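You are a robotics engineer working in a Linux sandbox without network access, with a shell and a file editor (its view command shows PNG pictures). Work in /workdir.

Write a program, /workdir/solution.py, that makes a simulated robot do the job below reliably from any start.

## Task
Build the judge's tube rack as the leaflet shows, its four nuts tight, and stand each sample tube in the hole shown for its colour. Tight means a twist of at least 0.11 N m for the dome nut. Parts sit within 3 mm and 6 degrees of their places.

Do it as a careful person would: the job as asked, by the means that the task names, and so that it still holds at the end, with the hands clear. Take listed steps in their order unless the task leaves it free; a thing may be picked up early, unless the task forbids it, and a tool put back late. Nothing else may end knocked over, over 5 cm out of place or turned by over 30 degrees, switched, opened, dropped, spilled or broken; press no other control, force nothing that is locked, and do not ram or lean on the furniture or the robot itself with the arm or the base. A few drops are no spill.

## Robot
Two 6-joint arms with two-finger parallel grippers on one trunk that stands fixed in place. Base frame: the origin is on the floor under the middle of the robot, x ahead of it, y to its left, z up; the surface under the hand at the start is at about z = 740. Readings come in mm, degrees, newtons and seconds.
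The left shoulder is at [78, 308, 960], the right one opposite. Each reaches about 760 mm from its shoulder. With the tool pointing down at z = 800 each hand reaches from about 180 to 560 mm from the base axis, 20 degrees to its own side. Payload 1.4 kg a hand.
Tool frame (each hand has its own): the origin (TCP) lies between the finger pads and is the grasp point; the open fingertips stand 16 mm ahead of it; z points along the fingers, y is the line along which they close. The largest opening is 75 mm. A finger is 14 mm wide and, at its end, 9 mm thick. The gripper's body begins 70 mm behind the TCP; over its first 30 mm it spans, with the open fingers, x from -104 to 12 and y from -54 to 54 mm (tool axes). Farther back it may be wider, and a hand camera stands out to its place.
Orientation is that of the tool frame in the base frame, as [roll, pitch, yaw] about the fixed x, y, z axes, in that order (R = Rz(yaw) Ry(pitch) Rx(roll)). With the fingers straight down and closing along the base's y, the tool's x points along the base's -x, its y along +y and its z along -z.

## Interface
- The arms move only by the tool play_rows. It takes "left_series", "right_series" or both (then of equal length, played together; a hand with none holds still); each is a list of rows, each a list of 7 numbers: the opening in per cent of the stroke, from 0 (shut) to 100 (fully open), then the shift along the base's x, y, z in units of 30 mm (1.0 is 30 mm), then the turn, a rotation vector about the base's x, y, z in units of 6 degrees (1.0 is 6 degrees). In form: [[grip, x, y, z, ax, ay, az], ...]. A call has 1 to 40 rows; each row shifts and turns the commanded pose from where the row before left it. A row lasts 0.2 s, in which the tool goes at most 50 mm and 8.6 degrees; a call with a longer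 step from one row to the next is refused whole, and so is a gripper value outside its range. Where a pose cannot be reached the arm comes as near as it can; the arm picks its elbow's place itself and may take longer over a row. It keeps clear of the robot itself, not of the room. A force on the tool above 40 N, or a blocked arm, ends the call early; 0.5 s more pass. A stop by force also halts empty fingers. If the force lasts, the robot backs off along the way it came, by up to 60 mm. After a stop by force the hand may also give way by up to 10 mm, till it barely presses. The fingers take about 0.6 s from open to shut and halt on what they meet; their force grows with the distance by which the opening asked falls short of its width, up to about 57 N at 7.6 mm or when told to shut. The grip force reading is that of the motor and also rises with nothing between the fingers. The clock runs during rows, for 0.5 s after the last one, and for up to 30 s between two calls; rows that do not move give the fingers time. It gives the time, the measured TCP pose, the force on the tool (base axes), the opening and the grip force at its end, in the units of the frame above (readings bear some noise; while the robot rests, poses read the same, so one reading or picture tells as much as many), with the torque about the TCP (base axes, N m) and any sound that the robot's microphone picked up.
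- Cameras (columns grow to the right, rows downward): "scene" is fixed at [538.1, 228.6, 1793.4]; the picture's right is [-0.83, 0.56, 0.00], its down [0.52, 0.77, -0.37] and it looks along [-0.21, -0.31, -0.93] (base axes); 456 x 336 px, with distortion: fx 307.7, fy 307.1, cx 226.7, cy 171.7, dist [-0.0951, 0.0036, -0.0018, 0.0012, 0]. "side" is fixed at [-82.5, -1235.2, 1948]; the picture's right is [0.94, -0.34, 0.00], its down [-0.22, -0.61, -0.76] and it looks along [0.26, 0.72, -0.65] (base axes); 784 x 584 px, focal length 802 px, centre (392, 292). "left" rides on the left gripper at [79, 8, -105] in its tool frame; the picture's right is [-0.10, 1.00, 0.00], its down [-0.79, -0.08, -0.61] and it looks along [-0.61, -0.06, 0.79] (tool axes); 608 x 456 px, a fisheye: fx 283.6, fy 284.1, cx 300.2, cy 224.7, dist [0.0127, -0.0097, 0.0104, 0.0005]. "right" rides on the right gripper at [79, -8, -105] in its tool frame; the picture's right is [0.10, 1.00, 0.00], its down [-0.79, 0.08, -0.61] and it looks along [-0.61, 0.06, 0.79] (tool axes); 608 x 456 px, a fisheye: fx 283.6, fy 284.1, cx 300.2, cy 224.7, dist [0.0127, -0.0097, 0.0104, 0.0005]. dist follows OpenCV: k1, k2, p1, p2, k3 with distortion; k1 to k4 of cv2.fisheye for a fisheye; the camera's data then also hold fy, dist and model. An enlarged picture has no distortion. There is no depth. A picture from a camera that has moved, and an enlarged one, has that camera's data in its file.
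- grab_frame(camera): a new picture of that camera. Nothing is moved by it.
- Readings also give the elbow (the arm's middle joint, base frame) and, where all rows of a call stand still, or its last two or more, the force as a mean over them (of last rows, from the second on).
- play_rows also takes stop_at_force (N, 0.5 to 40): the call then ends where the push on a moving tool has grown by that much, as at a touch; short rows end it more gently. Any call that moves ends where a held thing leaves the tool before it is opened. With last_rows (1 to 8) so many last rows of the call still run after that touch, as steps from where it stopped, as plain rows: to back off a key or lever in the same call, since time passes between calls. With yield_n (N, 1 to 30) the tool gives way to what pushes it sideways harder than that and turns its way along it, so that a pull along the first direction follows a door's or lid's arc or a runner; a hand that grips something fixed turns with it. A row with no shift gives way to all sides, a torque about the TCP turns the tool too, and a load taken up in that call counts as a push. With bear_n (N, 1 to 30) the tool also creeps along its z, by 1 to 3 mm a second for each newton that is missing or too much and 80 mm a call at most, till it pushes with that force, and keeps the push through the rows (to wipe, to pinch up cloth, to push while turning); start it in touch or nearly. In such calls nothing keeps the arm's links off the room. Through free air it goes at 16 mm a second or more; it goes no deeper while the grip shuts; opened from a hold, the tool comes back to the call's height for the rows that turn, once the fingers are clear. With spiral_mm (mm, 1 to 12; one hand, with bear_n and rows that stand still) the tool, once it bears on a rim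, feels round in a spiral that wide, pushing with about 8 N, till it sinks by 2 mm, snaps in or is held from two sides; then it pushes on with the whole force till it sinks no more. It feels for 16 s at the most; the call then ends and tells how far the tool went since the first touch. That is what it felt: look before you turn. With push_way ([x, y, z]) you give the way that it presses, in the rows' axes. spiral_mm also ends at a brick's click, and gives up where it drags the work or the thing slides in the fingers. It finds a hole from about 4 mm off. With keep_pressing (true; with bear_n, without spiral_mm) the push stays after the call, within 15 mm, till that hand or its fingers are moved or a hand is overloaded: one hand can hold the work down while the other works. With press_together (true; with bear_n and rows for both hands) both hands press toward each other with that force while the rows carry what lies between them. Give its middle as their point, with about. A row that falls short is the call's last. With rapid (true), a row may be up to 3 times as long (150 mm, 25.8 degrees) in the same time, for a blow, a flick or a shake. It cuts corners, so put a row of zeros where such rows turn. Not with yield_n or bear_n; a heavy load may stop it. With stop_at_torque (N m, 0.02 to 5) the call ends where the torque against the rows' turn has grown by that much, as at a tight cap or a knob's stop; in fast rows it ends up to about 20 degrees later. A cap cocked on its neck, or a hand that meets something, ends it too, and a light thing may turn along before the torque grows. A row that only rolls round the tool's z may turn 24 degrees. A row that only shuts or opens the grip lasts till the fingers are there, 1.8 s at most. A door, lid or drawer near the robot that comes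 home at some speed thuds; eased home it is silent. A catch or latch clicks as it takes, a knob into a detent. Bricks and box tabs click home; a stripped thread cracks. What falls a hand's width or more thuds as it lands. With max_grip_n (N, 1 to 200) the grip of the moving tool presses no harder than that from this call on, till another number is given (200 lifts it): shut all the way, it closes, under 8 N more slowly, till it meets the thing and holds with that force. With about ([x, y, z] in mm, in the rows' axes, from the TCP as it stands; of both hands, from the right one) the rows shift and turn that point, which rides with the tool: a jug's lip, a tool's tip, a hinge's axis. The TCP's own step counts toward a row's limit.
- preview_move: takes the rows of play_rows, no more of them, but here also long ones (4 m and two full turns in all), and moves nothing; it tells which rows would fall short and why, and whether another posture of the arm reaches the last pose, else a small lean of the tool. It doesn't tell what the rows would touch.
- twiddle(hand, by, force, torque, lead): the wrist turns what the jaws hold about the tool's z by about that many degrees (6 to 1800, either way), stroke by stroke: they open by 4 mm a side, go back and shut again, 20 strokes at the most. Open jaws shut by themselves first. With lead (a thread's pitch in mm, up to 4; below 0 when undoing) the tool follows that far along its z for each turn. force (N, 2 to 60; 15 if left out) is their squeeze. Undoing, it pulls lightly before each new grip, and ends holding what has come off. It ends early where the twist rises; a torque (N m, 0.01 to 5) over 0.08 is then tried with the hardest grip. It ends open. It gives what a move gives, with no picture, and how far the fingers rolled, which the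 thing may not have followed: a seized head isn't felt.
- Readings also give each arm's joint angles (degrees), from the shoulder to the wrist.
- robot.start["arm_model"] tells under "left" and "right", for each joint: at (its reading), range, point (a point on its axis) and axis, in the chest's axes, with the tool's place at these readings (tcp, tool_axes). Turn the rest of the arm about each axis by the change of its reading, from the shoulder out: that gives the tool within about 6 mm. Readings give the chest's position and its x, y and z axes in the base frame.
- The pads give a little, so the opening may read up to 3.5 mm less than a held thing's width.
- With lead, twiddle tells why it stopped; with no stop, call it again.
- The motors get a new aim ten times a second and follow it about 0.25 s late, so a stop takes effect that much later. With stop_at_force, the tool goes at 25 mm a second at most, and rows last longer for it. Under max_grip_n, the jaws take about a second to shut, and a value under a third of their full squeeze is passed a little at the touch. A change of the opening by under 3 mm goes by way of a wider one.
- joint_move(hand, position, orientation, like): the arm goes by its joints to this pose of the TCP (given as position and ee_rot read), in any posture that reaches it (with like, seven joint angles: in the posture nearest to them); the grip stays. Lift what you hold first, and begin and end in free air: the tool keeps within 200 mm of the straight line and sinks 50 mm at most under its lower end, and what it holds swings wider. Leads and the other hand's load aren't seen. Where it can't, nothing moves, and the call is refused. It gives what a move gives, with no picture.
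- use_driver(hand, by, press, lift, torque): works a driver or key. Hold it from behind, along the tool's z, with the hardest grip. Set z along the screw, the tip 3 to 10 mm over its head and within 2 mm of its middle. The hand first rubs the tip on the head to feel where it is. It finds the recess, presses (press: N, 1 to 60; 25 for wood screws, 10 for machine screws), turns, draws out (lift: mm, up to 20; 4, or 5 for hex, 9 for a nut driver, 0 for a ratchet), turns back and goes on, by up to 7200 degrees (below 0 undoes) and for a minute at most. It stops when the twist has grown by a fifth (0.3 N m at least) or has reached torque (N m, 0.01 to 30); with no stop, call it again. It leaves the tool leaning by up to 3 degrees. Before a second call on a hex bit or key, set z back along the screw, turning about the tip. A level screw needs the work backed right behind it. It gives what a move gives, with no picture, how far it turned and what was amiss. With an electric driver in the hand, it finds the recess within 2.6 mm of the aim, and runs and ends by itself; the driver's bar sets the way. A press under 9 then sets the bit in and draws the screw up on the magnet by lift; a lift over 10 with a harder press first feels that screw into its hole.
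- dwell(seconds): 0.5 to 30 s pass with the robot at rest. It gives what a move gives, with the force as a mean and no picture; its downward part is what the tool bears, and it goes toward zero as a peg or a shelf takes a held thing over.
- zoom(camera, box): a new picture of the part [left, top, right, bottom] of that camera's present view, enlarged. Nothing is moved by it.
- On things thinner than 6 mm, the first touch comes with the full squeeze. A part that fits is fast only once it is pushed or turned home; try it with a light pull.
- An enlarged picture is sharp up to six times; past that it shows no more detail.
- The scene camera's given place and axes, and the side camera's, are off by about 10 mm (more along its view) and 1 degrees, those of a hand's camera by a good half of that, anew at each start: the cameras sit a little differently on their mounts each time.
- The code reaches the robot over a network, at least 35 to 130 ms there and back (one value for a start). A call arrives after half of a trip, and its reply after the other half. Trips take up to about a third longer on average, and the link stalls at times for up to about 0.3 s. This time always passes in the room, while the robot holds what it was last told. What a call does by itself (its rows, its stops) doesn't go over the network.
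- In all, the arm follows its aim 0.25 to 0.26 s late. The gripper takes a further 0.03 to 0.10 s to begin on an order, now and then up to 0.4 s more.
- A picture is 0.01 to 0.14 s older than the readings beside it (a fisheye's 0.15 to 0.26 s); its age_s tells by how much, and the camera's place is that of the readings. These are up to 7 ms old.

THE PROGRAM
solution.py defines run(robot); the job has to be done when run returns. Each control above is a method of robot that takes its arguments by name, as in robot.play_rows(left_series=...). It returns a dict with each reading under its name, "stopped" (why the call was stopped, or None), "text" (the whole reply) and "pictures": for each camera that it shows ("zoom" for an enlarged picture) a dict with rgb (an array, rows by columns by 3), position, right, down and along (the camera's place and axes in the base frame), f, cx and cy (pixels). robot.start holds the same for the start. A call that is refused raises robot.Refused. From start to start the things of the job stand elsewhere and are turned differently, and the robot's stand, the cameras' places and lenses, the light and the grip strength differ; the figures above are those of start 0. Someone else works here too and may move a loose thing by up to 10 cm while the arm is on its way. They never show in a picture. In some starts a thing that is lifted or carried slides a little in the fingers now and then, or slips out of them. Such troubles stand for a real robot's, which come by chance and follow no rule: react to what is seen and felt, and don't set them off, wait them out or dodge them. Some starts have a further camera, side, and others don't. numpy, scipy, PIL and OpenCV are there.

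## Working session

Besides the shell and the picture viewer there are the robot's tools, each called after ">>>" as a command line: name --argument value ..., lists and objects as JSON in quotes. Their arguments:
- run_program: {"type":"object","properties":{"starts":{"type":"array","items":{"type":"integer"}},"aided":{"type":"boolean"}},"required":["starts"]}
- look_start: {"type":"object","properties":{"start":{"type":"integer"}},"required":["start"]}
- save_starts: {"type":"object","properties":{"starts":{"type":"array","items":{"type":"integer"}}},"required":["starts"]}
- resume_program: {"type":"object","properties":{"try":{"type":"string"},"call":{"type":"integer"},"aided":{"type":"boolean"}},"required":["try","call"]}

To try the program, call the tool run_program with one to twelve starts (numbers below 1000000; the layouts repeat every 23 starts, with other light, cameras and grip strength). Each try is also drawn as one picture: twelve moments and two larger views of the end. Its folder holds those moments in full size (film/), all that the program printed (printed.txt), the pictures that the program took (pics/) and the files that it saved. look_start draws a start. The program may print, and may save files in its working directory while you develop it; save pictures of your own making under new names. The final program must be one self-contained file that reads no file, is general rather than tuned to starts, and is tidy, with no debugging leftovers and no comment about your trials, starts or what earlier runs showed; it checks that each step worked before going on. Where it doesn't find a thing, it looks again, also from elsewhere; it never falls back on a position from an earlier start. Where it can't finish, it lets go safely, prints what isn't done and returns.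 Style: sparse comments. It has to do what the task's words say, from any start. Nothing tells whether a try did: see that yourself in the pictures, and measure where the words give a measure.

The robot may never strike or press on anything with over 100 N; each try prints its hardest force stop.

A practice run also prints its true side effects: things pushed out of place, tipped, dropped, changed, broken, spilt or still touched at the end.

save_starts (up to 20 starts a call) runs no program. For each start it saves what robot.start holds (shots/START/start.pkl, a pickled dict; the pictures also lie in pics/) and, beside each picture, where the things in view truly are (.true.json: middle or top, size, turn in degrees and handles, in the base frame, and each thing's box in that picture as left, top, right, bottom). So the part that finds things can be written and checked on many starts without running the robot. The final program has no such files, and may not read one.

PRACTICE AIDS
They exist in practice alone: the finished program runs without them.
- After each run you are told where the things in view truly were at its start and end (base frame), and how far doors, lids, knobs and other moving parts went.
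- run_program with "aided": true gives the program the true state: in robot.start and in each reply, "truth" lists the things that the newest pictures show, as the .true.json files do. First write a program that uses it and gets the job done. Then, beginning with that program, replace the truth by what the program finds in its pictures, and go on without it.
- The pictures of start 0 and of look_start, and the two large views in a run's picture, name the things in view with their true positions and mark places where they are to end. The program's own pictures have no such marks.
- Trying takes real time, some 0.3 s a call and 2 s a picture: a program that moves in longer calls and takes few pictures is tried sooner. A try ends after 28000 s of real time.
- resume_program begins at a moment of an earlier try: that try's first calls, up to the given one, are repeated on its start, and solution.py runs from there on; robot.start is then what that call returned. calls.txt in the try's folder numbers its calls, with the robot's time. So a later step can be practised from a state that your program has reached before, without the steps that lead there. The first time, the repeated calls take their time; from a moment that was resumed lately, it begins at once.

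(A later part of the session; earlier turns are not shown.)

>>> run_program --starts '[72,73,74,75,77,79,80,81,82,83,86,91]'

```text
start 72: the program ran to its end; ended at 132 s after 65 calls; force stops 0; side effects: none; picture: runs/034_start72/film.png
truly, at the start (base frame, mm): rack base middle [395.0, -150.0, 779.0], turned 174.0 degrees; short spacer middle [373.0, 41.0, 747.0], turned -143.0 degrees; long spacer middle [338.0, 191.0, 759.0], turned -147.0 degrees; short spacer middle [588.0, 199.0, 747.0], turned -108.0 degrees; long spacer middle [608.0, 32.0, 759.0], turned -111.0 degrees; short spacer middle [316.0, -4.0, 747.0], turned -180.0 degrees; long spacer middle [699.0, 92.0, 759.0], turned 1.0 degrees; short spacer middle [317.0, 108.0, 747.0], turned -4.0 degrees; long spacer middle [677.0, 47.0, 759.0], turned 31.0 degrees; holed acrylic plate middle [526.0, -65.0, 756.0], turned -92.0 degrees; holed acrylic plate middle [616.0, -68.0, 756.0], turned -92.0 degrees; blue-capped sample tube middle [429.0, -319.0, 802.0], turned -107.0 degrees; blue-capped sample tube middle [368.0, -347.0, 802.0], turned -107.0 degrees; green-capped sample tube middle [395.0, -262.0, 802.0], turned -107.0 degrees; green-capped sample tube middle [416.0, -362.0, 802.0], turned -107.0 degrees; yellow-capped sample tube middle [442.0, -276.0, 802.0], turned -107.0 degrees
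truly, at the end (base frame, mm): rack base middle [395.0, -150.0, 779.0], turned 174.0 degrees; short spacer middle [373.0, 41.0, 747.0], turned -143.0 degrees; long spacer middle [338.0, 191.0, 759.0], turned -147.0 degrees; short spacer middle [588.0, 199.0, 747.0], turned -108.0 degrees; long spacer middle [608.0, 32.0, 759.0], turned -111.0 degrees; short spacer middle [316.0, -4.0, 747.0], turned -180.0 degrees; long spacer middle [699.0, 92.0, 759.0], turned 1.0 degrees; short spacer middle [317.0, 108.0, 747.0], turned -4.0 degrees; long spacer middle [677.0, 47.0, 759.0], turned 31.0 degrees; holed acrylic plate middle [526.0, -65.0, 756.0], turned -92.0 degrees; holed acrylic plate middle [616.0, -68.0, 756.0], turned -92.0 degrees; blue-capped sample tube middle [429.0, -319.0, 802.0], turned -107.0 degrees; blue-capped sample tube middle [368.0, -347.0, 802.0], turned -107.0 degrees; green-capped sample tube middle [395.0, -262.0, 802.0], turned -107.0 degrees; green-capped sample tube middle [416.0, -362.0, 802.0], turned -107.0 degrees; yellow-capped sample tube middle [442.0, -276.0, 802.0], turned -107.0 degrees
solution.py:167: RuntimeWarning: invalid value encountered in divide
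  self.set(self.scaled - np.eye(66)[2] * by / self.spread)
solution.py:785: RuntimeWarning: invalid value encountered in cast
  i = np.clip(np.round(self.cells(points)), 0, np.array(self.SHAPE[::-1]) - 1).astype(int)
crash

start 73: the program ran to its end; ended at 134 s after 66 calls; force stops 0; side effects: none; picture: runs/034_start73/film.png
truly, at the start (base frame, mm): rack base middle [450.0, -150.0, 779.0], turned 96.0 degrees; short spacer middle [496.0, 154.0, 755.0], turned -148.0 degrees; long spacer middle [516.0, 206.0, 767.0], turned -13.0 degrees; short spacer middle [765.0, 114.0, 747.0], turned -44.0 degrees; long spacer middle [540.0, 71.0, 759.0], turned 20.0 degrees; short spacer middle [468.0, -36.0, 747.0], turned 109.0 degrees; long spacer middle [673.0, 224.0, 759.0], turned -50.0 degrees; short spacer middle [534.0, 401.0, 747.0], turned -4.0 degrees; long spacer middle [490.0, 41.0, 759.0], turned -80.0 degrees; holed acrylic plate middle [614.0, -58.0, 756.0], turned -91.0 degrees; holed acrylic plate middle [704.0, -59.0, 756.0], turned -91.0 degrees; blue-capped sample tube middle [623.0, -305.0, 802.0], turned -78.0 degrees; blue-capped sample tube middle [583.0, -360.0, 802.0], turned -78.0 degrees; green-capped sample tube middle [565.0, -271.0, 802.0], turned -78.0 degrees; green-capped sample tube middle [632.0, -349.0, 802.0], turned -78.0 degrees; yellow-capped sample tube middle [614.0, -261.0, 802.0], turned -78.0 degrees
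truly, at the end (base frame, mm): rack base middle [450.0, -150.0, 779.0], turned 96.0 degrees; short spacer middle [496.0, 154.0, 755.0], turned -148.0 degrees; long spacer middle [516.0, 206.0, 767.0], turned -13.0 degrees; short spacer middle [765.0, 114.0, 747.0], turned -44.0 degrees; long spacer middle [540.0, 71.0, 759.0], turned 20.0 degrees; short spacer middle [468.0, -36.0, 747.0], turned 109.0 degrees; long spacer middle [673.0, 224.0, 759.0], turned -50.0 degrees; short spacer middle [534.0, 401.0, 747.0], turned -4.0 degrees; long spacer middle [490.0, 41.0, 759.0], turned -80.0 degrees; holed acrylic plate middle [614.0, -58.0, 756.0], turned -91.0 degrees; holed acrylic plate middle [704.0, -59.0, 756.0], turned -91.0 degrees; blue-capped sample tube middle [623.0, -305.0, 802.0], turned -78.0 degrees; blue-capped sample tube middle [583.0, -360.0, 802.0], turned -78.0 degrees; green-capped sample tube middle [565.0, -271.0, 802.0], turned -78.0 degrees; green-capped sample tube middle [632.0, -349.0, 802.0], turned -78.0 degrees; yellow-capped sample tube middle [614.0, -261.0, 802.0], turned -78.0 degrees
solution.py:167: RuntimeWarning: invalid value encountered in divide
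  self.set(self.scaled - np.eye(66)[2] * by / self.spread)
solution.py:785: RuntimeWarning: invalid value encountered in cast
  i = np.clip(np.round(self.cells(points)), 0, np.array(self.SHAPE[::-1]) - 1).astype(int)
crash

start 74: the program ran to its end; ended at 139 s after 65 calls; force stops 0; side effects: none; picture: runs/034_start74/film.png
truly, at the start (base frame, mm): rack base middle [405.0, -133.0, 779.0], turned -5.0 degrees; short spacer middle [560.0, -57.0, 747.0], turned 162.0 degrees; long spacer middle [335.0, 77.0, 759.0], turned -78.0 degrees; short spacer middle [357.0, 19.0, 747.0], turned 48.0 degrees; long spacer middle [717.0, 34.0, 759.0], turned 123.0 degrees; short spacer middle [348.0, 213.0, 747.0], turned -112.0 degrees; long spacer middle [532.0, 174.0, 767.0], turned -4.0 degrees; short spacer middle [644.0, 160.0, 747.0], turned -173.0 degrees; long spacer middle [524.0, -44.0, 759.0], turned 167.0 degrees; holed acrylic plate middle [575.0, -196.0, 756.0], turned -110.0 degrees; holed acrylic plate middle [660.0, -227.0, 756.0], turned -110.0 degrees; blue-capped sample tube middle [454.0, -282.0, 802.0], turned -97.0 degrees; blue-capped sample tube middle [399.0, -321.0, 802.0], turned -97.0 degrees; green-capped sample tube middle [410.0, -232.0, 802.0], turned -97.0 degrees; green-capped sample tube middle [448.0, -327.0, 802.0], turned -97.0 degrees; yellow-capped sample tube middle [460.0, -238.0, 802.0], turned -97.0 degrees
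truly, at the end (base frame, mm): rack base middle [405.0, -133.0, 779.0], turned -5.0 degrees; short spacer middle [560.0, -57.0, 747.0], turned 162.0 degrees; long spacer middle [335.0, 77.0, 759.0], turned -78.0 degrees; short spacer middle [357.0, 19.0, 747.0], turned 48.0 degrees; long spacer middle [717.0, 34.0, 759.0], turned 123.0 degrees; short spacer middle [348.0, 213.0, 747.0], turned -112.0 degrees; long spacer middle [532.0, 174.0, 767.0], turned -4.0 degrees; short spacer middle [644.0, 160.0, 747.0], turned -173.0 degrees; long spacer middle [524.0, -44.0, 759.0], turned 167.0 degrees; holed acrylic plate middle [575.0, -196.0, 756.0], turned -110.0 degrees; holed acrylic plate middle [660.0, -227.0, 756.0], turned -110.0 degrees; blue-capped sample tube middle [454.0, -282.0, 802.0], turned -97.0 degrees; blue-capped sample tube middle [399.0, -321.0, 802.0], turned -97.0 degrees; green-capped sample tube middle [410.0, -232.0, 802.0], turned -97.0 degrees; green-capped sample tube middle [448.0, -327.0, 802.0], turned -97.0 degrees; yellow-capped sample tube middle [460.0, -238.0, 802.0], turned -97.0 degrees
solution.py:167: RuntimeWarning: invalid value encountered in divide
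  self.set(self.scaled - np.eye(66)[2] * by / self.spread)
solution.py:785: RuntimeWarning: invalid value encountered in cast
  i = np.clip(np.round(self.cells(points)), 0, np.array(self.SHAPE[::-1]) - 1).astype(int)
crash

start 75: the program ran to its end; ended at 132 s after 65 calls; force stops 0; side effects: none; picture: runs/034_start75/film.png
truly, at the start (base frame, mm): rack base middle [466.0, -94.0, 779.0], turned 92.0 degrees; short spacer middle [542.0, 340.0, 747.0], turned -49.0 degrees; long spacer middle [535.0, 59.0, 759.0], turned 73.0 degrees; short spacer middle [480.0, 282.0, 755.0], turned -8.0 degrees; long spacer middle [723.0, 277.0, 759.0], turned 65.0 degrees; short spacer middle [386.0, 79.0, 747.0], turned 140.0 degrees; long spacer middle [502.0, 19.0, 759.0], turned 65.0 degrees; short spacer middle [579.0, 55.0, 747.0], turned 152.0 degrees; long spacer middle [684.0, 132.0, 759.0], turned -178.0 degrees; holed acrylic plate middle [573.0, -74.0, 756.0], turned -86.0 degrees; holed acrylic plate middle [663.0, -68.0, 756.0], turned -86.0 degrees; blue-capped sample tube middle [410.0, -317.0, 802.0], turned -102.0 degrees; blue-capped sample tube middle [352.0, -350.0, 802.0], turned -102.0 degrees; green-capped sample tube middle [371.0, -262.0, 802.0], turned -102.0 degrees; green-capped sample tube middle [400.0, -361.0, 802.0], turned -102.0 degrees; yellow-capped sample tube middle [420.0, -273.0, 802.0], turned -102.0 degrees
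truly, at the end (base frame, mm): rack base middle [466.0, -94.0, 779.0], turned 92.0 degrees; short spacer middle [542.0, 340.0, 747.0], turned -49.0 degrees; long spacer middle [535.0, 59.0, 759.0], turned 73.0 degrees; short spacer middle [480.0, 282.0, 755.0], turned -8.0 degrees; long spacer middle [723.0, 277.0, 759.0], turned 65.0 degrees; short spacer middle [386.0, 79.0, 747.0], turned 140.0 degrees; long spacer middle [502.0, 19.0, 759.0], turned 65.0 degrees; short spacer middle [579.0, 55.0, 747.0], turned 152.0 degrees; long spacer middle [684.0, 132.0, 759.0], turned -178.0 degrees; holed acrylic plate middle [573.0, -74.0, 756.0], turned -86.0 degrees; holed acrylic plate middle [663.0, -68.0, 756.0], turned -86.0 degrees; blue-capped sample tube middle [410.0, -317.0, 802.0], turned -102.0 degrees; blue-capped sample tube middle [352.0, -350.0, 802.0], turned -102.0 degrees; green-capped sample tube middle [371.0, -262.0, 802.0], turned -102.0 degrees; green-capped sample tube middle [400.0, -361.0, 802.0], turned -102.0 degrees; yellow-capped sample tube middle [420.0, -273.0, 802.0], turned -102.0 degrees
solution.py:167: RuntimeWarning: invalid value encountered in divide
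  self.set(self.scaled - np.eye(66)[2] * by / self.spread)
solution.py:785: RuntimeWarning: invalid value encountered in cast
  i = np.clip(np.round(self.cells(points)), 0, np.array(self.SHAPE[::-1]) - 1).astype(int)
crash

start 77: the program ran to its end; ended at 134 s after 66 calls; force stops 0; side effects: none; picture: runs/034_start77/film.png
truly, at the start (base frame, mm): rack base middle [335.0, 39.0, 779.0], turned -50.0 degrees; short spacer middle [470.0, 363.0, 755.0], turned 169.0 degrees; long spacer middle [568.0, 152.0, 759.0], turned -128.0 degrees; short spacer middle [293.0, 165.0, 747.0], turned -136.0 degrees; long spacer middle [260.0, 301.0, 759.0], turned -9.0 degrees; short spacer middle [373.0, 150.0, 747.0], turned -17.0 degrees; long spacer middle [467.0, 547.0, 759.0], turned 96.0 degrees; short spacer middle [234.0, 372.0, 747.0], turned 162.0 degrees; long spacer middle [350.0, 203.0, 759.0], turned 177.0 degrees; holed acrylic plate middle [477.0, 53.0, 756.0], turned -99.0 degrees; holed acrylic plate middle [566.0, 38.0, 756.0], turned -99.0 degrees; blue-capped sample tube middle [418.0, -169.0, 802.0], turned -80.0 degrees; blue-capped sample tube middle [377.0, -222.0, 802.0], turned -80.0 degrees; green-capped sample tube middle [361.0, -134.0, 802.0], turned -80.0 degrees; green-capped sample tube middle [427.0, -213.0, 802.0], turned -80.0 degrees; yellow-capped sample tube middle [410.0, -125.0, 802.0], turned -80.0 degrees
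truly, at the end (base frame, mm): rack base middle [335.0, 39.0, 779.0], turned -50.0 degrees; short spacer middle [470.0, 363.0, 755.0], turned 169.0 degrees; long spacer middle [568.0, 152.0, 759.0], turned -128.0 degrees; short spacer middle [293.0, 165.0, 747.0], turned -136.0 degrees; long spacer middle [260.0, 301.0, 759.0], turned -9.0 degrees; short spacer middle [373.0, 150.0, 747.0], turned -17.0 degrees; long spacer middle [467.0, 547.0, 759.0], turned 96.0 degrees; short spacer middle [234.0, 372.0, 747.0], turned 162.0 degrees; long spacer middle [350.0, 203.0, 759.0], turned 177.0 degrees; holed acrylic plate middle [477.0, 53.0, 756.0], turned -99.0 degrees; holed acrylic plate middle [566.0, 38.0, 756.0], turned -99.0 degrees; blue-capped sample tube middle [418.0, -169.0, 802.0], turned -80.0 degrees; blue-capped sample tube middle [377.0, -222.0, 802.0], turned -80.0 degrees; green-capped sample tube middle [361.0, -134.0, 802.0], turned -80.0 degrees; green-capped sample tube middle [427.0, -213.0, 802.0], turned -80.0 degrees; yellow-capped sample tube middle [410.0, -125.0, 802.0], turned -80.0 degrees
solution.py:167: RuntimeWarning: invalid value encountered in divide
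  self.set(self.scaled - np.eye(66)[2] * by / self.spread)
solution.py:785: RuntimeWarning: invalid value encountered in cast
  i = np.clip(np.round(self.cells(points)), 0, np.array(self.SHAPE[::-1]) - 1).astype(int)
crash

start 79: the program ran to its end; ended at 140 s after 67 calls; force stops 0; side effects: none; picture: runs/034_start79/film.png
truly, at the start (base frame, mm): rack base middle [415.0, 47.0, 779.0], turned -94.0 degrees; short spacer middle [606.0, 254.0, 747.0], turned -2.0 degrees; long spacer middle [459.0, 438.0, 759.0], turned -141.0 degrees; short spacer middle [344.0, -12.0, 747.0], turned -15.0 degrees; long spacer middle [505.0, 366.0, 767.0], turned -158.0 degrees; short spacer middle [535.0, 65.0, 747.0], turned -77.0 degrees; long spacer middle [599.0, 213.0, 759.0], turned -116.0 degrees; short spacer middle [349.0, 131.0, 747.0], turned 146.0 degrees; long spacer middle [295.0, -38.0, 759.0], turned 80.0 degrees; holed acrylic plate middle [505.0, -57.0, 756.0], turned -88.0 degrees; holed acrylic plate middle [595.0, -53.0, 756.0], turned -88.0 degrees; blue-capped sample tube middle [399.0, -224.0, 802.0], turned -74.0 degrees; blue-capped sample tube middle [364.0, -281.0, 802.0], turned -74.0 degrees; green-capped sample tube middle [339.0, -195.0, 802.0], turned -74.0 degrees; green-capped sample tube middle [412.0, -267.0, 802.0], turned -74.0 degrees; yellow-capped sample tube middle [387.0, -181.0, 802.0], turned -74.0 degrees
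truly, at the end (base frame, mm): rack base middle [415.0, 47.0, 779.0], turned -94.0 degrees; short spacer middle [606.0, 254.0, 747.0], turned -2.0 degrees; long spacer middle [459.0, 438.0, 759.0], turned -141.0 degrees; short spacer middle [344.0, -12.0, 747.0], turned -15.0 degrees; long spacer middle [505.0, 366.0, 767.0], turned -158.0 degrees; short spacer middle [535.0, 65.0, 747.0], turned -77.0 degrees; long spacer middle [599.0, 213.0, 759.0], turned -116.0 degrees; short spacer middle [349.0, 131.0, 747.0], turned 146.0 degrees; long spacer middle [295.0, -38.0, 759.0], turned 80.0 degrees; holed acrylic plate middle [505.0, -57.0, 756.0], turned -88.0 degrees; holed acrylic plate middle [595.0, -53.0, 756.0], turned -88.0 degrees; blue-capped sample tube middle [399.0, -224.0, 802.0], turned -74.0 degrees; blue-capped sample tube middle [364.0, -281.0, 802.0], turned -74.0 degrees; green-capped sample tube middle [339.0, -195.0, 802.0], turned -74.0 degrees; green-capped sample tube middle [412.0, -267.0, 802.0], turned -74.0 degrees; yellow-capped sample tube middle [387.0, -181.0, 802.0], turned -74.0 degrees
solution.py:167: RuntimeWarning: invalid value encountered in divide
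  self.set(self.scaled - np.eye(66)[2] * by / self.spread)
solution.py:785: RuntimeWarning: invalid value encountered in cast
  i = np.clip(np.round(self.cells(points)), 0, np.array(self.SHAPE[::-1]) - 1).astype(int)
crash

start 80: the program ran to its end; ended at 131 s after 65 calls; force stops 0; side effects: none; picture: runs/034_start80/film.png
truly, at the start (base frame, mm): rack base middle [361.0, -54.0, 779.0], turned -179.0 degrees; short spacer middle [335.0, 17.0, 747.0], turned -68.0 degrees; long spacer middle [394.0, 18.0, 759.0], turned 38.0 degrees; short spacer middle [439.0, 369.0, 747.0], turned 137.0 degrees; long spacer middle [657.0, 78.0, 759.0], turned 160.0 degrees; short spacer middle [606.0, 111.0, 747.0], turned -93.0 degrees; long spacer middle [343.0, 90.0, 759.0], turned 143.0 degrees; short spacer middle [333.0, -167.0, 747.0], turned 67.0 degrees; long spacer middle [350.0, 302.0, 759.0], turned -139.0 degrees; holed acrylic plate middle [512.0, -19.0, 756.0], turned -100.0 degrees; holed acrylic plate middle [600.0, -35.0, 756.0], turned -100.0 degrees; blue-capped sample tube middle [523.0, -296.0, 802.0], turned -114.0 degrees; blue-capped sample tube middle [459.0, -317.0, 802.0], turned -114.0 degrees; green-capped sample tube middle [495.0, -235.0, 802.0], turned -114.0 degrees; green-capped sample tube middle [505.0, -337.0, 802.0], turned -114.0 degrees; yellow-capped sample tube middle [541.0, -255.0, 802.0], turned -114.0 degrees
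truly, at the end (base frame, mm): rack base middle [361.0, -54.0, 779.0], turned -179.0 degrees; short spacer middle [335.0, 17.0, 747.0], turned -68.0 degrees; long spacer middle [394.0, 18.0, 759.0], turned 38.0 degrees; short spacer middle [439.0, 369.0, 747.0], turned 137.0 degrees; long spacer middle [657.0, 78.0, 759.0], turned 160.0 degrees; short spacer middle [606.0, 111.0, 747.0], turned -93.0 degrees; long spacer middle [343.0, 90.0, 759.0], turned 143.0 degrees; short spacer middle [333.0, -167.0, 747.0], turned 67.0 degrees; long spacer middle [350.0, 302.0, 759.0], turned -139.0 degrees; holed acrylic plate middle [512.0, -19.0, 756.0], turned -100.0 degrees; holed acrylic plate middle [600.0, -35.0, 756.0], turned -100.0 degrees; blue-capped sample tube middle [523.0, -296.0, 802.0], turned -114.0 degrees; blue-capped sample tube middle [459.0, -317.0, 802.0], turned -114.0 degrees; green-capped sample tube middle [495.0, -235.0, 802.0], turned -114.0 degrees; green-capped sample tube middle [505.0, -337.0, 802.0], turned -114.0 degrees; yellow-capped sample tube middle [541.0, -255.0, 802.0], turned -114.0 degrees
solution.py:167: RuntimeWarning: invalid value encountered in divide
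  self.set(self.scaled - np.eye(66)[2] * by / self.spread)
solution.py:785: RuntimeWarning: invalid value encountered in cast
  i = np.clip(np.round(self.cells(points)), 0, np.array(self.SHAPE[::-1]) - 1).astype(int)
crash

start 81: the program ran to its end; ended at 139 s after 66 calls; force stops 0; side effects: none; picture: runs/034_start81/film.png
truly, at the start (base frame, mm): rack base middle [476.0, -115.0, 779.0], turned -75.0 degrees; short spacer middle [723.0, 148.0, 747.0], turned -134.0 degrees; long spacer middle [416.0, 98.0, 759.0], turned 180.0 degrees; short spacer middle [395.0, 6.0, 747.0], turned -110.0 degrees; long spacer middle [440.0, 37.0, 759.0], turned -113.0 degrees; short spacer middle [652.0, 144.0, 747.0], turned 4.0 degrees; long spacer middle [599.0, 51.0, 767.0], turned 142.0 degrees; short spacer middle [738.0, 93.0, 747.0], turned 53.0 degrees; long spacer middle [680.0, -14.0, 759.0], turned -28.0 degrees; holed acrylic plate middle [642.0, -135.0, 756.0], turned -105.0 degrees; holed acrylic plate middle [729.0, -158.0, 756.0], turned -105.0 degrees; blue-capped sample tube middle [453.0, -375.0, 802.0], turned -97.0 degrees; blue-capped sample tube middle [397.0, -414.0, 802.0], turned -97.0 degrees; green-capped sample tube middle [408.0, -324.0, 802.0], turned -97.0 degrees; green-capped sample tube middle [447.0, -420.0, 802.0], turned -97.0 degrees; yellow-capped sample tube middle [458.0, -331.0, 802.0], turned -97.0 degrees
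truly, at the end (base frame, mm): rack base middle [476.0, -115.0, 779.0], turned -75.0 degrees; short spacer middle [723.0, 148.0, 747.0], turned -134.0 degrees; long spacer middle [416.0, 98.0, 759.0], turned 180.0 degrees; short spacer middle [395.0, 6.0, 747.0], turned -110.0 degrees; long spacer middle [440.0, 37.0, 759.0], turned -113.0 degrees; short spacer middle [652.0, 144.0, 747.0], turned 4.0 degrees; long spacer middle [599.0, 51.0, 767.0], turned 142.0 degrees; short spacer middle [738.0, 93.0, 747.0], turned 53.0 degrees; long spacer middle [680.0, -14.0, 759.0], turned -28.0 degrees; holed acrylic plate middle [642.0, -135.0, 756.0], turned -105.0 degrees; holed acrylic plate middle [729.0, -158.0, 756.0], turned -105.0 degrees; blue-capped sample tube middle [453.0, -375.0, 802.0], turned -97.0 degrees; blue-capped sample tube middle [397.0, -414.0, 802.0], turned -97.0 degrees; green-capped sample tube middle [408.0, -324.0, 802.0], turned -97.0 degrees; green-capped sample tube middle [447.0, -420.0, 802.0], turned -97.0 degrees; yellow-capped sample tube middle [458.0, -331.0, 802.0], turned -97.0 degrees
solution.py:167: RuntimeWarning: invalid value encountered in divide
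  self.set(self.scaled - np.eye(66)[2] * by / self.spread)
solution.py:785: RuntimeWarning: invalid value encountered in cast
  i = np.clip(np.round(self.cells(points)), 0, np.array(self.SHAPE[::-1]) - 1).astype(int)
crash

start 82: the program ran to its end; ended at 131 s after 66 calls; force stops 0; side effects: none; picture: runs/034_start82/film.png
truly, at the start (base frame, mm): rack base middle [413.0, -125.0, 779.0], turned 29.0 degrees; short spacer middle [580.0, 342.0, 747.0], turned -29.0 degrees; long spacer middle [349.0, 263.0, 759.0], turned 144.0 degrees; short spacer middle [451.0, 63.0, 747.0], turned -107.0 degrees; long spacer middle [619.0, 256.0, 759.0], turned -130.0 degrees; short spacer middle [585.0, 85.0, 746.0], turned -1.0 degrees; long spacer middle [755.0, 36.0, 759.0], turned -52.0 degrees; short spacer middle [574.0, -227.0, 747.0], turned -10.0 degrees; long spacer middle [358.0, 205.0, 759.0], turned 117.0 degrees; holed acrylic plate middle [574.0, -20.0, 756.0], turned -97.0 degrees; holed acrylic plate middle [663.0, -30.0, 756.0], turned -97.0 degrees; blue-capped sample tube middle [468.0, -340.0, 802.0], turned -118.0 degrees; blue-capped sample tube middle [403.0, -357.0, 802.0], turned -118.0 degrees; green-capped sample tube middle [445.0, -277.0, 802.0], turned -118.0 degrees; green-capped sample tube middle [447.0, -380.0, 802.0], turned -118.0 degrees; yellow-capped sample tube middle [490.0, -301.0, 802.0], turned -118.0 degrees
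truly, at the end (base frame, mm): rack base middle [413.0, -125.0, 779.0], turned 29.0 degrees; short spacer middle [580.0, 342.0, 747.0], turned -29.0 degrees; long spacer middle [349.0, 263.0, 759.0], turned 144.0 degrees; short spacer middle [451.0, 63.0, 747.0], turned -107.0 degrees; long spacer middle [619.0, 256.0, 759.0], turned -130.0 degrees; short spacer middle [585.0, 85.0, 746.0], turned -1.0 degrees; long spacer middle [755.0, 36.0, 759.0], turned -52.0 degrees; short spacer middle [574.0, -227.0, 747.0], turned -10.0 degrees; long spacer middle [358.0, 205.0, 759.0], turned 117.0 degrees; holed acrylic plate middle [574.0, -20.0, 756.0], turned -97.0 degrees; holed acrylic plate middle [663.0, -30.0, 756.0], turned -97.0 degrees; blue-capped sample tube middle [468.0, -340.0, 802.0], turned -118.0 degrees; blue-capped sample tube middle [403.0, -357.0, 802.0], turned -118.0 degrees; green-capped sample tube middle [445.0, -277.0, 802.0], turned -118.0 degrees; green-capped sample tube middle [447.0, -380.0, 802.0], turned -118.0 degrees; yellow-capped sample tube middle [490.0, -301.0, 802.0], turned -118.0 degrees
solution.py:167: RuntimeWarning: invalid value encountered in divide
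  self.set(self.scaled - np.eye(66)[2] * by / self.spread)
solution.py:785: RuntimeWarning: invalid value encountered in cast
  i = np.clip(np.round(self.cells(points)), 0, np.array(self.SHAPE[::-1]) - 1).astype(int)
crash

start 83: the program ran to its end; ended at 131 s after 66 calls; force stops 0; side effects: none; picture: runs/034_start83/film.png
truly, at the start (base frame, mm): rack base middle [576.0, -339.0, 779.0], turned -38.0 degrees; short spacer middle [593.0, 57.0, 747.0], turned 126.0 degrees; long spacer middle [553.0, 133.0, 759.0], turned -107.0 degrees; short spacer middle [401.0, 315.0, 747.0], turned 97.0 degrees; long spacer middle [401.0, 281.0, 759.0], turned 125.0 degrees; short spacer middle [307.0, 324.0, 747.0], turned -95.0 degrees; long spacer middle [293.0, 40.0, 759.0], turned 20.0 degrees; short spacer middle [513.0, 84.0, 747.0], turned 162.0 degrees; long spacer middle [621.0, 14.0, 759.0], turned 148.0 degrees; holed acrylic plate middle [434.0, -75.0, 756.0], turned -107.0 degrees; holed acrylic plate middle [520.0, -101.0, 756.0], turned -107.0 degrees; blue-capped sample tube middle [379.0, -325.0, 802.0], turned -109.0 degrees; blue-capped sample tube middle [317.0, -351.0, 802.0], turned -109.0 degrees; green-capped sample tube middle [346.0, -266.0, 802.0], turned -109.0 degrees; green-capped sample tube middle [364.0, -367.0, 802.0], turned -109.0 degrees; yellow-capped sample tube middle [393.0, -282.0, 802.0], turned -109.0 degrees
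truly, at the end (base frame, mm): rack base middle [576.0, -339.0, 779.0], turned -38.0 degrees; short spacer middle [593.0, 57.0, 747.0], turned 126.0 degrees; long spacer middle [553.0, 133.0, 759.0], turned -107.0 degrees; short spacer middle [401.0, 315.0, 747.0], turned 97.0 degrees; long spacer middle [401.0, 281.0, 759.0], turned 125.0 degrees; short spacer middle [307.0, 324.0, 747.0], turned -95.0 degrees; long spacer middle [293.0, 40.0, 759.0], turned 20.0 degrees; short spacer middle [513.0, 84.0, 747.0], turned 162.0 degrees; long spacer middle [621.0, 14.0, 759.0], turned 148.0 degrees; holed acrylic plate middle [434.0, -75.0, 756.0], turned -107.0 degrees; holed acrylic plate middle [520.0, -101.0, 756.0], turned -107.0 degrees; blue-capped sample tube middle [379.0, -325.0, 802.0], turned -109.0 degrees; blue-capped sample tube middle [317.0, -351.0, 802.0], turned -109.0 degrees; green-capped sample tube middle [346.0, -266.0, 802.0], turned -109.0 degrees; green-capped sample tube middle [364.0, -367.0, 802.0], turned -109.0 degrees; yellow-capped sample tube middle [393.0, -282.0, 802.0], turned -109.0 degrees
solution.py:167: RuntimeWarning: invalid value encountered in divide
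  self.set(self.scaled - np.eye(66)[2] * by / self.spread)
solution.py:785: RuntimeWarning: invalid value encountered in cast
  i = np.clip(np.round(self.cells(points)), 0, np.array(self.SHAPE[::-1]) - 1).astype(int)
crash

start 86: the program ran to its end; ended at 135 s after 66 calls; force stops 0; side effects: none; picture: runs/034_start86/film.png
truly, at the start (base frame, mm): rack base middle [361.0, -53.0, 779.0], turned -105.0 degrees; short spacer middle [299.0, 333.0, 747.0], turned 57.0 degrees; long spacer middle [655.0, 89.0, 759.0], turned -28.0 degrees; short spacer middle [455.0, 169.0, 755.0], turned -119.0 degrees; long spacer middle [284.0, 234.0, 759.0], turned 126.0 degrees; short spacer middle [614.0, 273.0, 747.0], turned -119.0 degrees; long spacer middle [536.0, 101.0, 759.0], turned -108.0 degrees; short spacer middle [667.0, 127.0, 747.0], turned 93.0 degrees; long spacer middle [437.0, 320.0, 746.0], turned 167.0 degrees; holed acrylic plate middle [494.0, -21.0, 756.0], turned -103.0 degrees; holed acrylic plate middle [582.0, -41.0, 756.0], turned -103.0 degrees; blue-capped sample tube middle [463.0, -285.0, 802.0], turned -62.0 degrees; blue-capped sample tube middle [440.0, -348.0, 802.0], turned -62.0 degrees; green-capped sample tube middle [398.0, -268.0, 802.0], turned -62.0 degrees; green-capped sample tube middle [484.0, -325.0, 802.0], turned -62.0 degrees; yellow-capped sample tube middle [442.0, -245.0, 802.0], turned -62.0 degrees
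truly, at the end (base frame, mm): rack base middle [361.0, -53.0, 779.0], turned -105.0 degrees; short spacer middle [299.0, 333.0, 747.0], turned 57.0 degrees; long spacer middle [655.0, 89.0, 759.0], turned -28.0 degrees; short spacer middle [455.0, 169.0, 755.0], turned -119.0 degrees; long spacer middle [284.0, 234.0, 759.0], turned 126.0 degrees; short spacer middle [614.0, 273.0, 747.0], turned -119.0 degrees; long spacer middle [536.0, 101.0, 759.0], turned -108.0 degrees; short spacer middle [667.0, 127.0, 747.0], turned 93.0 degrees; long spacer middle [437.0, 320.0, 746.0], turned 167.0 degrees; holed acrylic plate middle [494.0, -21.0, 756.0], turned -103.0 degrees; holed acrylic plate middle [582.0, -41.0, 756.0], turned -103.0 degrees; blue-capped sample tube middle [463.0, -285.0, 802.0], turned -62.0 degrees; blue-capped sample tube middle [440.0, -348.0, 802.0], turned -62.0 degrees; green-capped sample tube middle [398.0, -268.0, 802.0], turned -62.0 degrees; green-capped sample tube middle [484.0, -325.0, 802.0], turned -62.0 degrees; yellow-capped sample tube middle [442.0, -245.0, 802.0], turned -62.0 degrees
solution.py:167: RuntimeWarning: invalid value encountered in divide
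  self.set(self.scaled - np.eye(66)[2] * by / self.spread)
solution.py:785: RuntimeWarning: invalid value encountered in cast
  i = np.clip(np.round(self.cells(points)), 0, np.array(self.SHAPE[::-1]) - 1).astype(int)
crash

start 91: the program ran to its end; ended at 130 s after 65 calls; force stops 0; side effects: none; picture: runs/034_start91/film.png
truly, at the start (base frame, mm): rack base middle [620.0, -152.0, 779.0], turned -164.0 degrees; short spacer middle [642.0, 131.0, 747.0], turned 106.0 degrees; long spacer middle [431.0, 241.0, 767.0], turned -166.0 degrees; short spacer middle [571.0, 114.0, 747.0], turned 77.0 degrees; long spacer middle [441.0, 70.0, 759.0], turned -17.0 degrees; short spacer middle [691.0, 56.0, 747.0], turned 39.0 degrees; long spacer middle [428.0, -11.0, 759.0], turned -70.0 degrees; short spacer middle [468.0, -77.0, 747.0], turned -92.0 degrees; long spacer middle [281.0, 246.0, 759.0], turned 135.0 degrees; holed acrylic plate middle [520.0, 5.0, 756.0], turned -90.0 degrees; holed acrylic plate middle [610.0, 5.0, 756.0], turned -90.0 degrees; blue-capped sample tube middle [457.0, -184.0, 802.0], turned -68.0 degrees; blue-capped sample tube middle [428.0, -244.0, 802.0], turned -68.0 degrees; green-capped sample tube middle [394.0, -161.0, 802.0], turned -68.0 degrees; green-capped sample tube middle [474.0, -225.0, 802.0], turned -68.0 degrees; yellow-capped sample tube middle [440.0, -142.0, 802.0], turned -68.0 degrees
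truly, at the end (base frame, mm): rack base middle [620.0, -152.0, 779.0], turned -164.0 degrees; short spacer middle [642.0, 131.0, 747.0], turned 106.0 degrees; long spacer middle [431.0, 241.0, 767.0], turned -166.0 degrees; short spacer middle [571.0, 114.0, 747.0], turned 77.0 degrees; long spacer middle [441.0, 70.0, 759.0], turned -17.0 degrees; short spacer middle [691.0, 56.0, 747.0], turned 39.0 degrees; long spacer middle [428.0, -11.0, 759.0], turned -70.0 degrees; short spacer middle [468.0, -77.0, 747.0], turned -92.0 degrees; long spacer middle [281.0, 246.0, 759.0], turned 135.0 degrees; holed acrylic plate middle [520.0, 5.0, 756.0], turned -90.0 degrees; holed acrylic plate middle [610.0, 5.0, 756.0], turned -90.0 degrees; blue-capped sample tube middle [457.0, -184.0, 802.0], turned -68.0 degrees; blue-capped sample tube middle [428.0, -244.0, 802.0], turned -68.0 degrees; green-capped sample tube middle [394.0, -161.0, 802.0], turned -68.0 degrees; green-capped sample tube middle [474.0, -225.0, 802.0], turned -68.0 degrees; yellow-capped sample tube middle [440.0, -142.0, 802.0], turned -68.0 degrees
solution.py:167: RuntimeWarning: invalid value encountered in divide
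  self.set(self.scaled - np.eye(66)[2] * by / self.spread)
solution.py:785: RuntimeWarning: invalid value encountered in cast
  i = np.clip(np.round(self.cells(points)), 0, np.array(self.SHAPE[::-1]) - 1).astype(int)
crash
```

```bash
cd /workdir; sed -n 120,213p src/a_geom.py; for s in 72 73 74 75 77 79 80 81 82 83 86 91; do grep -h -E 'LOWER|SURVEY' runs/034_start$s/log.txt | cut -c1-420; done
```

```text
    """Joint angles of the ideal arm, elbow up, and by how much the pose is out of its reach."""
    R = M[:3, :3]
    wrist = M[:3, 3] - R @ (TCP + LINKS[5]) - root
    swing = np.arctan2(wrist[1], wrist[0])
    A = turn(-EZ * swing) @ R
    pitch = np.arctan2(A[0, 2], A[2, 2]) % (2 * np.pi)
    out, up = np.hypot(*wrist[:2]) - 20 - 74 * np.sin(pitch), wrist[2] - 74 * np.cos(pitch)
    upper, fore, span = 264, norm(LINKS[3]), np.hypot(out, up)
    bend = np.arccos(np.clip((span ** 2 - upper ** 2 - fore ** 2) / (2 * upper * fore), -1, 1))
    lift = np.arctan2(out, up) - np.arctan2(fore * np.sin(bend), upper + fore * np.cos(bend))
    q = [swing, lift, bend + STRAIGHT, pitch - lift - bend - STRAIGHT,
         -np.arcsin(np.clip(A[1, 2], -1, 1)), np.arctan2(A[1, 0], A[1, 1])]
    return np.array(q), span - upper - fore


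def gravity_torques(frames):
    centres = np.array([apply(F, c) for F, c in zip(frames, LINK_CENTRES)])
    return np.array([cross(LINK_WEIGHTS[j:] @ (centres[j:] - frames[j][:3, 3]), -EZ) @ frames[j][:3, AXES[j]]
                     for j in range(6)])


class ArmModel:
    """Where tool and camera truly are for given joint readings.

    The parameters are a small displacement of each joint and of the camera, and for each joint
    its sag, two terms of uneven gearing and its play.
    """

    def __init__(self, root, mount):
        self.root, self.nominal_mount = root, mount
        flaws = np.tile([0.4, 0.4, 0.4, 0.1 * DEG, 0.1 * DEG, 0.1 * DEG], (6, 1))
        flaws[0, :5] = 3, 3, 3, 0.5 * DEG, 0.5 * DEG
        flaws[range(6), 3 + np.array(AXES)] = np.array([1, 1.5, 1.5, 2.5, 2.5, 3]) * DEG
        bends = np.array([[0, 0.1, 0.15, 0.4, 0.6, 0.6], [0.2] * 6, [0.2] * 6, [0.05] * 6]) * DEG
        self.spread = np.r_[flaws.ravel(), 3, 3, 6.5, [0.37 * DEG] * 3, bends.ravel()]
        self.usual = np.r_[np.zeros(60), [-0.07 * DEG] * 6]
        self.set(np.zeros(66))

    def set(self, scaled):
        self.scaled = scaled
        x = self.usual + scaled * self.spread
        self.flaws = [frame(LINKS[j]) @ step(x[6 * j:6 * j + 6]) for j in range(6)]
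        self.offsets = x[:36].reshape(6, 6)[range(6), 3 + np.array(AXES)]
        self.mount = self.nominal_mount @ step(x[36:42])
        self.bends = x[42:].reshape(4, 6)

    def lower(self, by):
        self.set(self.scaled - np.eye(66)[2] * by / self.spread)

    def causes(self, q, slack):
        return np.array([gravity_torques(chain(self.root, q)), np.sin(2 * q), np.cos(2 * q), slack])

    def frames(self, q, causes):
        return chain(self.root, q + np.sum(self.bends * causes, 0), self.flaws)

    def tool(self, q, slack):
        return self.frames(q, self.causes(q, slack))[6]

    def camera(self, q, causes):
        """The camera's pose, and its motion in its own axes for each scaled parameter."""
        frames = self.frames(q, causes)
        pose = frames[6] @ self.mount
        back = inv(pose)
        before = [frame(self.root)] + frames[:5]
        blocks = [adjoint(back @ F @ flaw) for F, flaw in zip(before, self.flaws)]
        about = np.array([A[:, 3 + axis] for A, axis in zip(blocks, AXES)]).T
        return pose, np.hstack(blocks + [np.eye(6)] + [about * c for c in causes]) * self.spread

    def guess(self, M):
        q, short = joints_for(self.root, M)
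        return q - self.offsets, short

    def solve(self, M, slack, q=None):
        """The joint readings that bring the tool to a pose, or None."""
        q = self.guess(M)[0] if q is None else q.copy()
        q[2] = max(q[2], STRAIGHT + 8 * DEG)
        causes = self.causes(q, slack)
        weights = np.array([1, 1, 1, 200, 200, 200])
        for attempt in range(10):
            frames = self.frames(q, causes)
            back = inv(frames[6])
            error = unstep(back @ M) * weights
            if norm(error) < 0.05:
                return q
            J = np.array([adjoint(back @ F)[:, 3 + axis] * weights for F, axis in zip(frames, AXES)]).T
            q = q + np.clip(np.linalg.solve(J.T @ J + 4 * np.eye(6), J.T @ error), -0.3, 0.3)
            if attempt < 2:
                causes = self.causes(q, slack)
        return None


def joint_room(q):
    """The least angle left to a joint's end or to the straightened elbow."""
    return min((q - LOWER).min(), (UPPER - q).min(), q[2] - STRAIGHT - 3 * DEG)
   94 SURVEY [0] (True, array([ 404., -146.,  751.]), 176) ['blue', 'blue', 'green', 'green', 'yellow', 'red'] p100(534,-50) p100(625,-50) t85(455,-263) t70(394,-292) t70(407,-251) t34(433,-352) t15(385,-338) t14(444,-306) s100(588,216) s92(377,51) s92(320,116) l92(338,201) s87(322,5) l87(683,66) n86(672,249) l86(614,50) n85(632,84) n84(430,66) n84(650,372) l80(704,113) | s53(634,24) n46(594,-114) n43(614,24) n41(507
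  132 LOWER 1.0
   95 SURVEY [0] (True, array([ 445., -157.,  751.]), 95) ['blue', 'blue', 'green', 'green', 'yellow', 'red'] p100(619,-66) p100(709,-69) t83(618,-270) t80(626,-316) t73(568,-280) t73(577,-326) t62(585,-370) t52(636,-360) l93(495,35) l93(545,65) l88(522,198) s85(473,-42) l84(680,215) s82(543,393) n81(418,36) s80(502,147) s80(770,104) n79(407,203) n77(432,-48) | n67(473,292) n36(487,240)
  134 LOWER 1.4
  100 SURVEY [0] (True, array([ 399., -127.,  751.]), -5) ['blue', 'blue', 'green', 'green', 'yellow', 'red'] p100(570,-197) p100(656,-228) t79(454,-236) t75(402,-232) t62(398,-278) t61(393,-323) t46(450,-282) t45(444,-326) l91(327,78) l90(518,-43) l89(525,174) s88(350,20) s82(340,213) s82(636,161) n81(430,-23) n81(662,77) l80(711,35) s79(554,-56) n78(599,83) n74(400,218) | 
  138 LOWER 0.7
   93 SURVEY [0] (True, array([459., -97., 751.]), 91) ['blue', 'blue', 'green', 'green', 'yellow', 'red'] p100(575,-76) p100(665,-71) t73(418,-274) t68(369,-263) t47(354,-355) t44(402,-364) t42(364,-313) t30(410,-318) l100(503,18) l97(536,58) l94(686,130) s91(544,338) s88(581,54) s86(386,78) s86(480,281) l85(725,274) n83(648,64) n80(366,184) n80(609,323) n79(624,260) | n57(543,-16) s33(360,606) n29(382,614) n28(342,
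  132 LOWER 1.9
   98 SURVEY [0] (True, array([340.,  51., 751.]), -49) ['blue', 'blue', 'green', 'green', 'yellow', 'red'] p100(479,64) p100(569,51) t72(374,-170) t68(382,-214) t68(414,-116) t63(423,-158) t56(366,-127) t46(434,-204) l93(254,308) l89(347,212) s85(291,171) s85(227,377) l83(457,557) l83(568,165) n80(282,356) s77(372,159) n76(507,268) s76(464,372) n74(585,377) n74(612,300) | 
  134 LOWER 0.7
   99 SURVEY [0] (True, array([417.,  48., 751.]), -94) ['blue', 'blue', 'green', 'green', 'yellow', 'red'] p100(592,-50) p100(502,-55) t83(383,-179) t75(347,-238) t72(334,-194) t71(362,-282) t66(396,-222) t62(410,-266) l92(498,367) l91(450,440) s91(344,132) l89(291,-37) s88(531,69) s87(339,-12) s86(599,258) l85(593,218) n82(296,357) n78(566,179) n78(575,377) n76(420,489) | s69(473,5) s45(565,18) n38(562,-120)
  140 LOWER 2.0
   95 SURVEY [0] (True, array([368., -58., 751.]), -179) ['blue', 'blue', 'green', 'green', 'yellow', 'red'] p100(519,-15) p100(608,-31) t83(550,-254) t63(505,-232) t57(466,-318) t55(534,-294) t50(485,-277) t49(516,-335) l88(665,83) l87(399,21) l87(348,93) s83(340,-165) s83(612,114) s82(341,18) n82(339,216) l81(354,304) s79(443,371) n77(482,120) n69(461,167) n69(410,116) | s54(484,-69) s40(450,223) n31(468,658) n30(3
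  131 LOWER 3.1
   99 SURVEY [0] (True, array([ 496., -110.,  751.]), -75) ['blue', 'blue', 'green', 'green', 'yellow', 'red'] p100(658,-131) p100(746,-153) t83(474,-329) t65(423,-323) t61(418,-368) t40(414,-415) t38(465,-421) t38(469,-374) s106(663,150) l97(693,-8) l94(428,101) s94(408,9) s93(734,156) l92(452,41) s91(749,100) n89(453,260) l87(611,56) n85(572,142) n83(674,209) n83(734,-13) | s51(672,624) s49(654,614) n47(688,629) s4
  139 LOWER 1.1
   92 SURVEY [0] (True, array([ 405., -117.,  751.]), 29) ['blue', 'blue', 'green', 'green', 'yellow', 'red'] p100(570,-15) p100(659,-26) t73(420,-315) t70(488,-297) t68(400,-356) t67(443,-277) t48(465,-339) t41(446,-379) l99(611,260) l93(341,264) s90(572,-224) l89(350,207) s89(572,346) s88(444,66) n83(393,350) n83(390,262) n82(612,-205) n78(622,134) l73(748,42) n70(576,90) | n55(532,-72) n36(437,223)
  131 LOWER 1.8
   95 SURVEY [0] (True, array([ 585., -330.,  751.]), -38) ['blue', 'blue', 'green', 'green', 'yellow', 'red'] p100(524,-97) p100(438,-71) t77(399,-279) t75(351,-264) t72(321,-348) t69(338,-308) t61(369,-366) t55(385,-324) l93(554,138) l93(296,44) s89(516,89) l89(401,285) l88(624,20) s88(596,62) s86(400,320) s83(306,328) n82(467,318) n81(308,-16) n80(637,90) s78(314,177) | s44(347,171)
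  131 LOWER 1.6
   96 SURVEY [0] (True, array([361., -62., 751.]), -106) ['blue', 'blue', 'green', 'green', 'yellow', 'red'] p100(490,-33) p100(577,-56) t85(384,-276) t85(430,-255) t72(451,-296) t69(471,-338) t56(404,-318) t42(424,-360) l108(654,72) s108(618,257) l105(536,89) s98(668,110) n89(530,324) n88(364,60) l87(286,231) s86(305,327) n85(324,167) n84(310,265) s78(456,159) | n66(444,325) n51(451,-104) n44(432,298) s41(398,207) s
  135 LOWER 0.7
   93 SURVEY [0] (True, array([ 615., -152.,  751.]), -164) ['blue', 'blue', 'green', 'green', 'yellow', 'red'] p100(512,12) p100(602,13) t78(430,-134) t75(450,-176) t74(384,-153) t70(466,-218) t64(404,-199) t42(418,-240) l94(269,251) l94(419,-3) l94(431,78) s86(459,-70) l86(419,248) s84(561,122) s83(682,65) n82(360,386) n80(651,180) s80(631,140) n79(458,232) n77(532,252) | 
  130 LOWER 2.0
```

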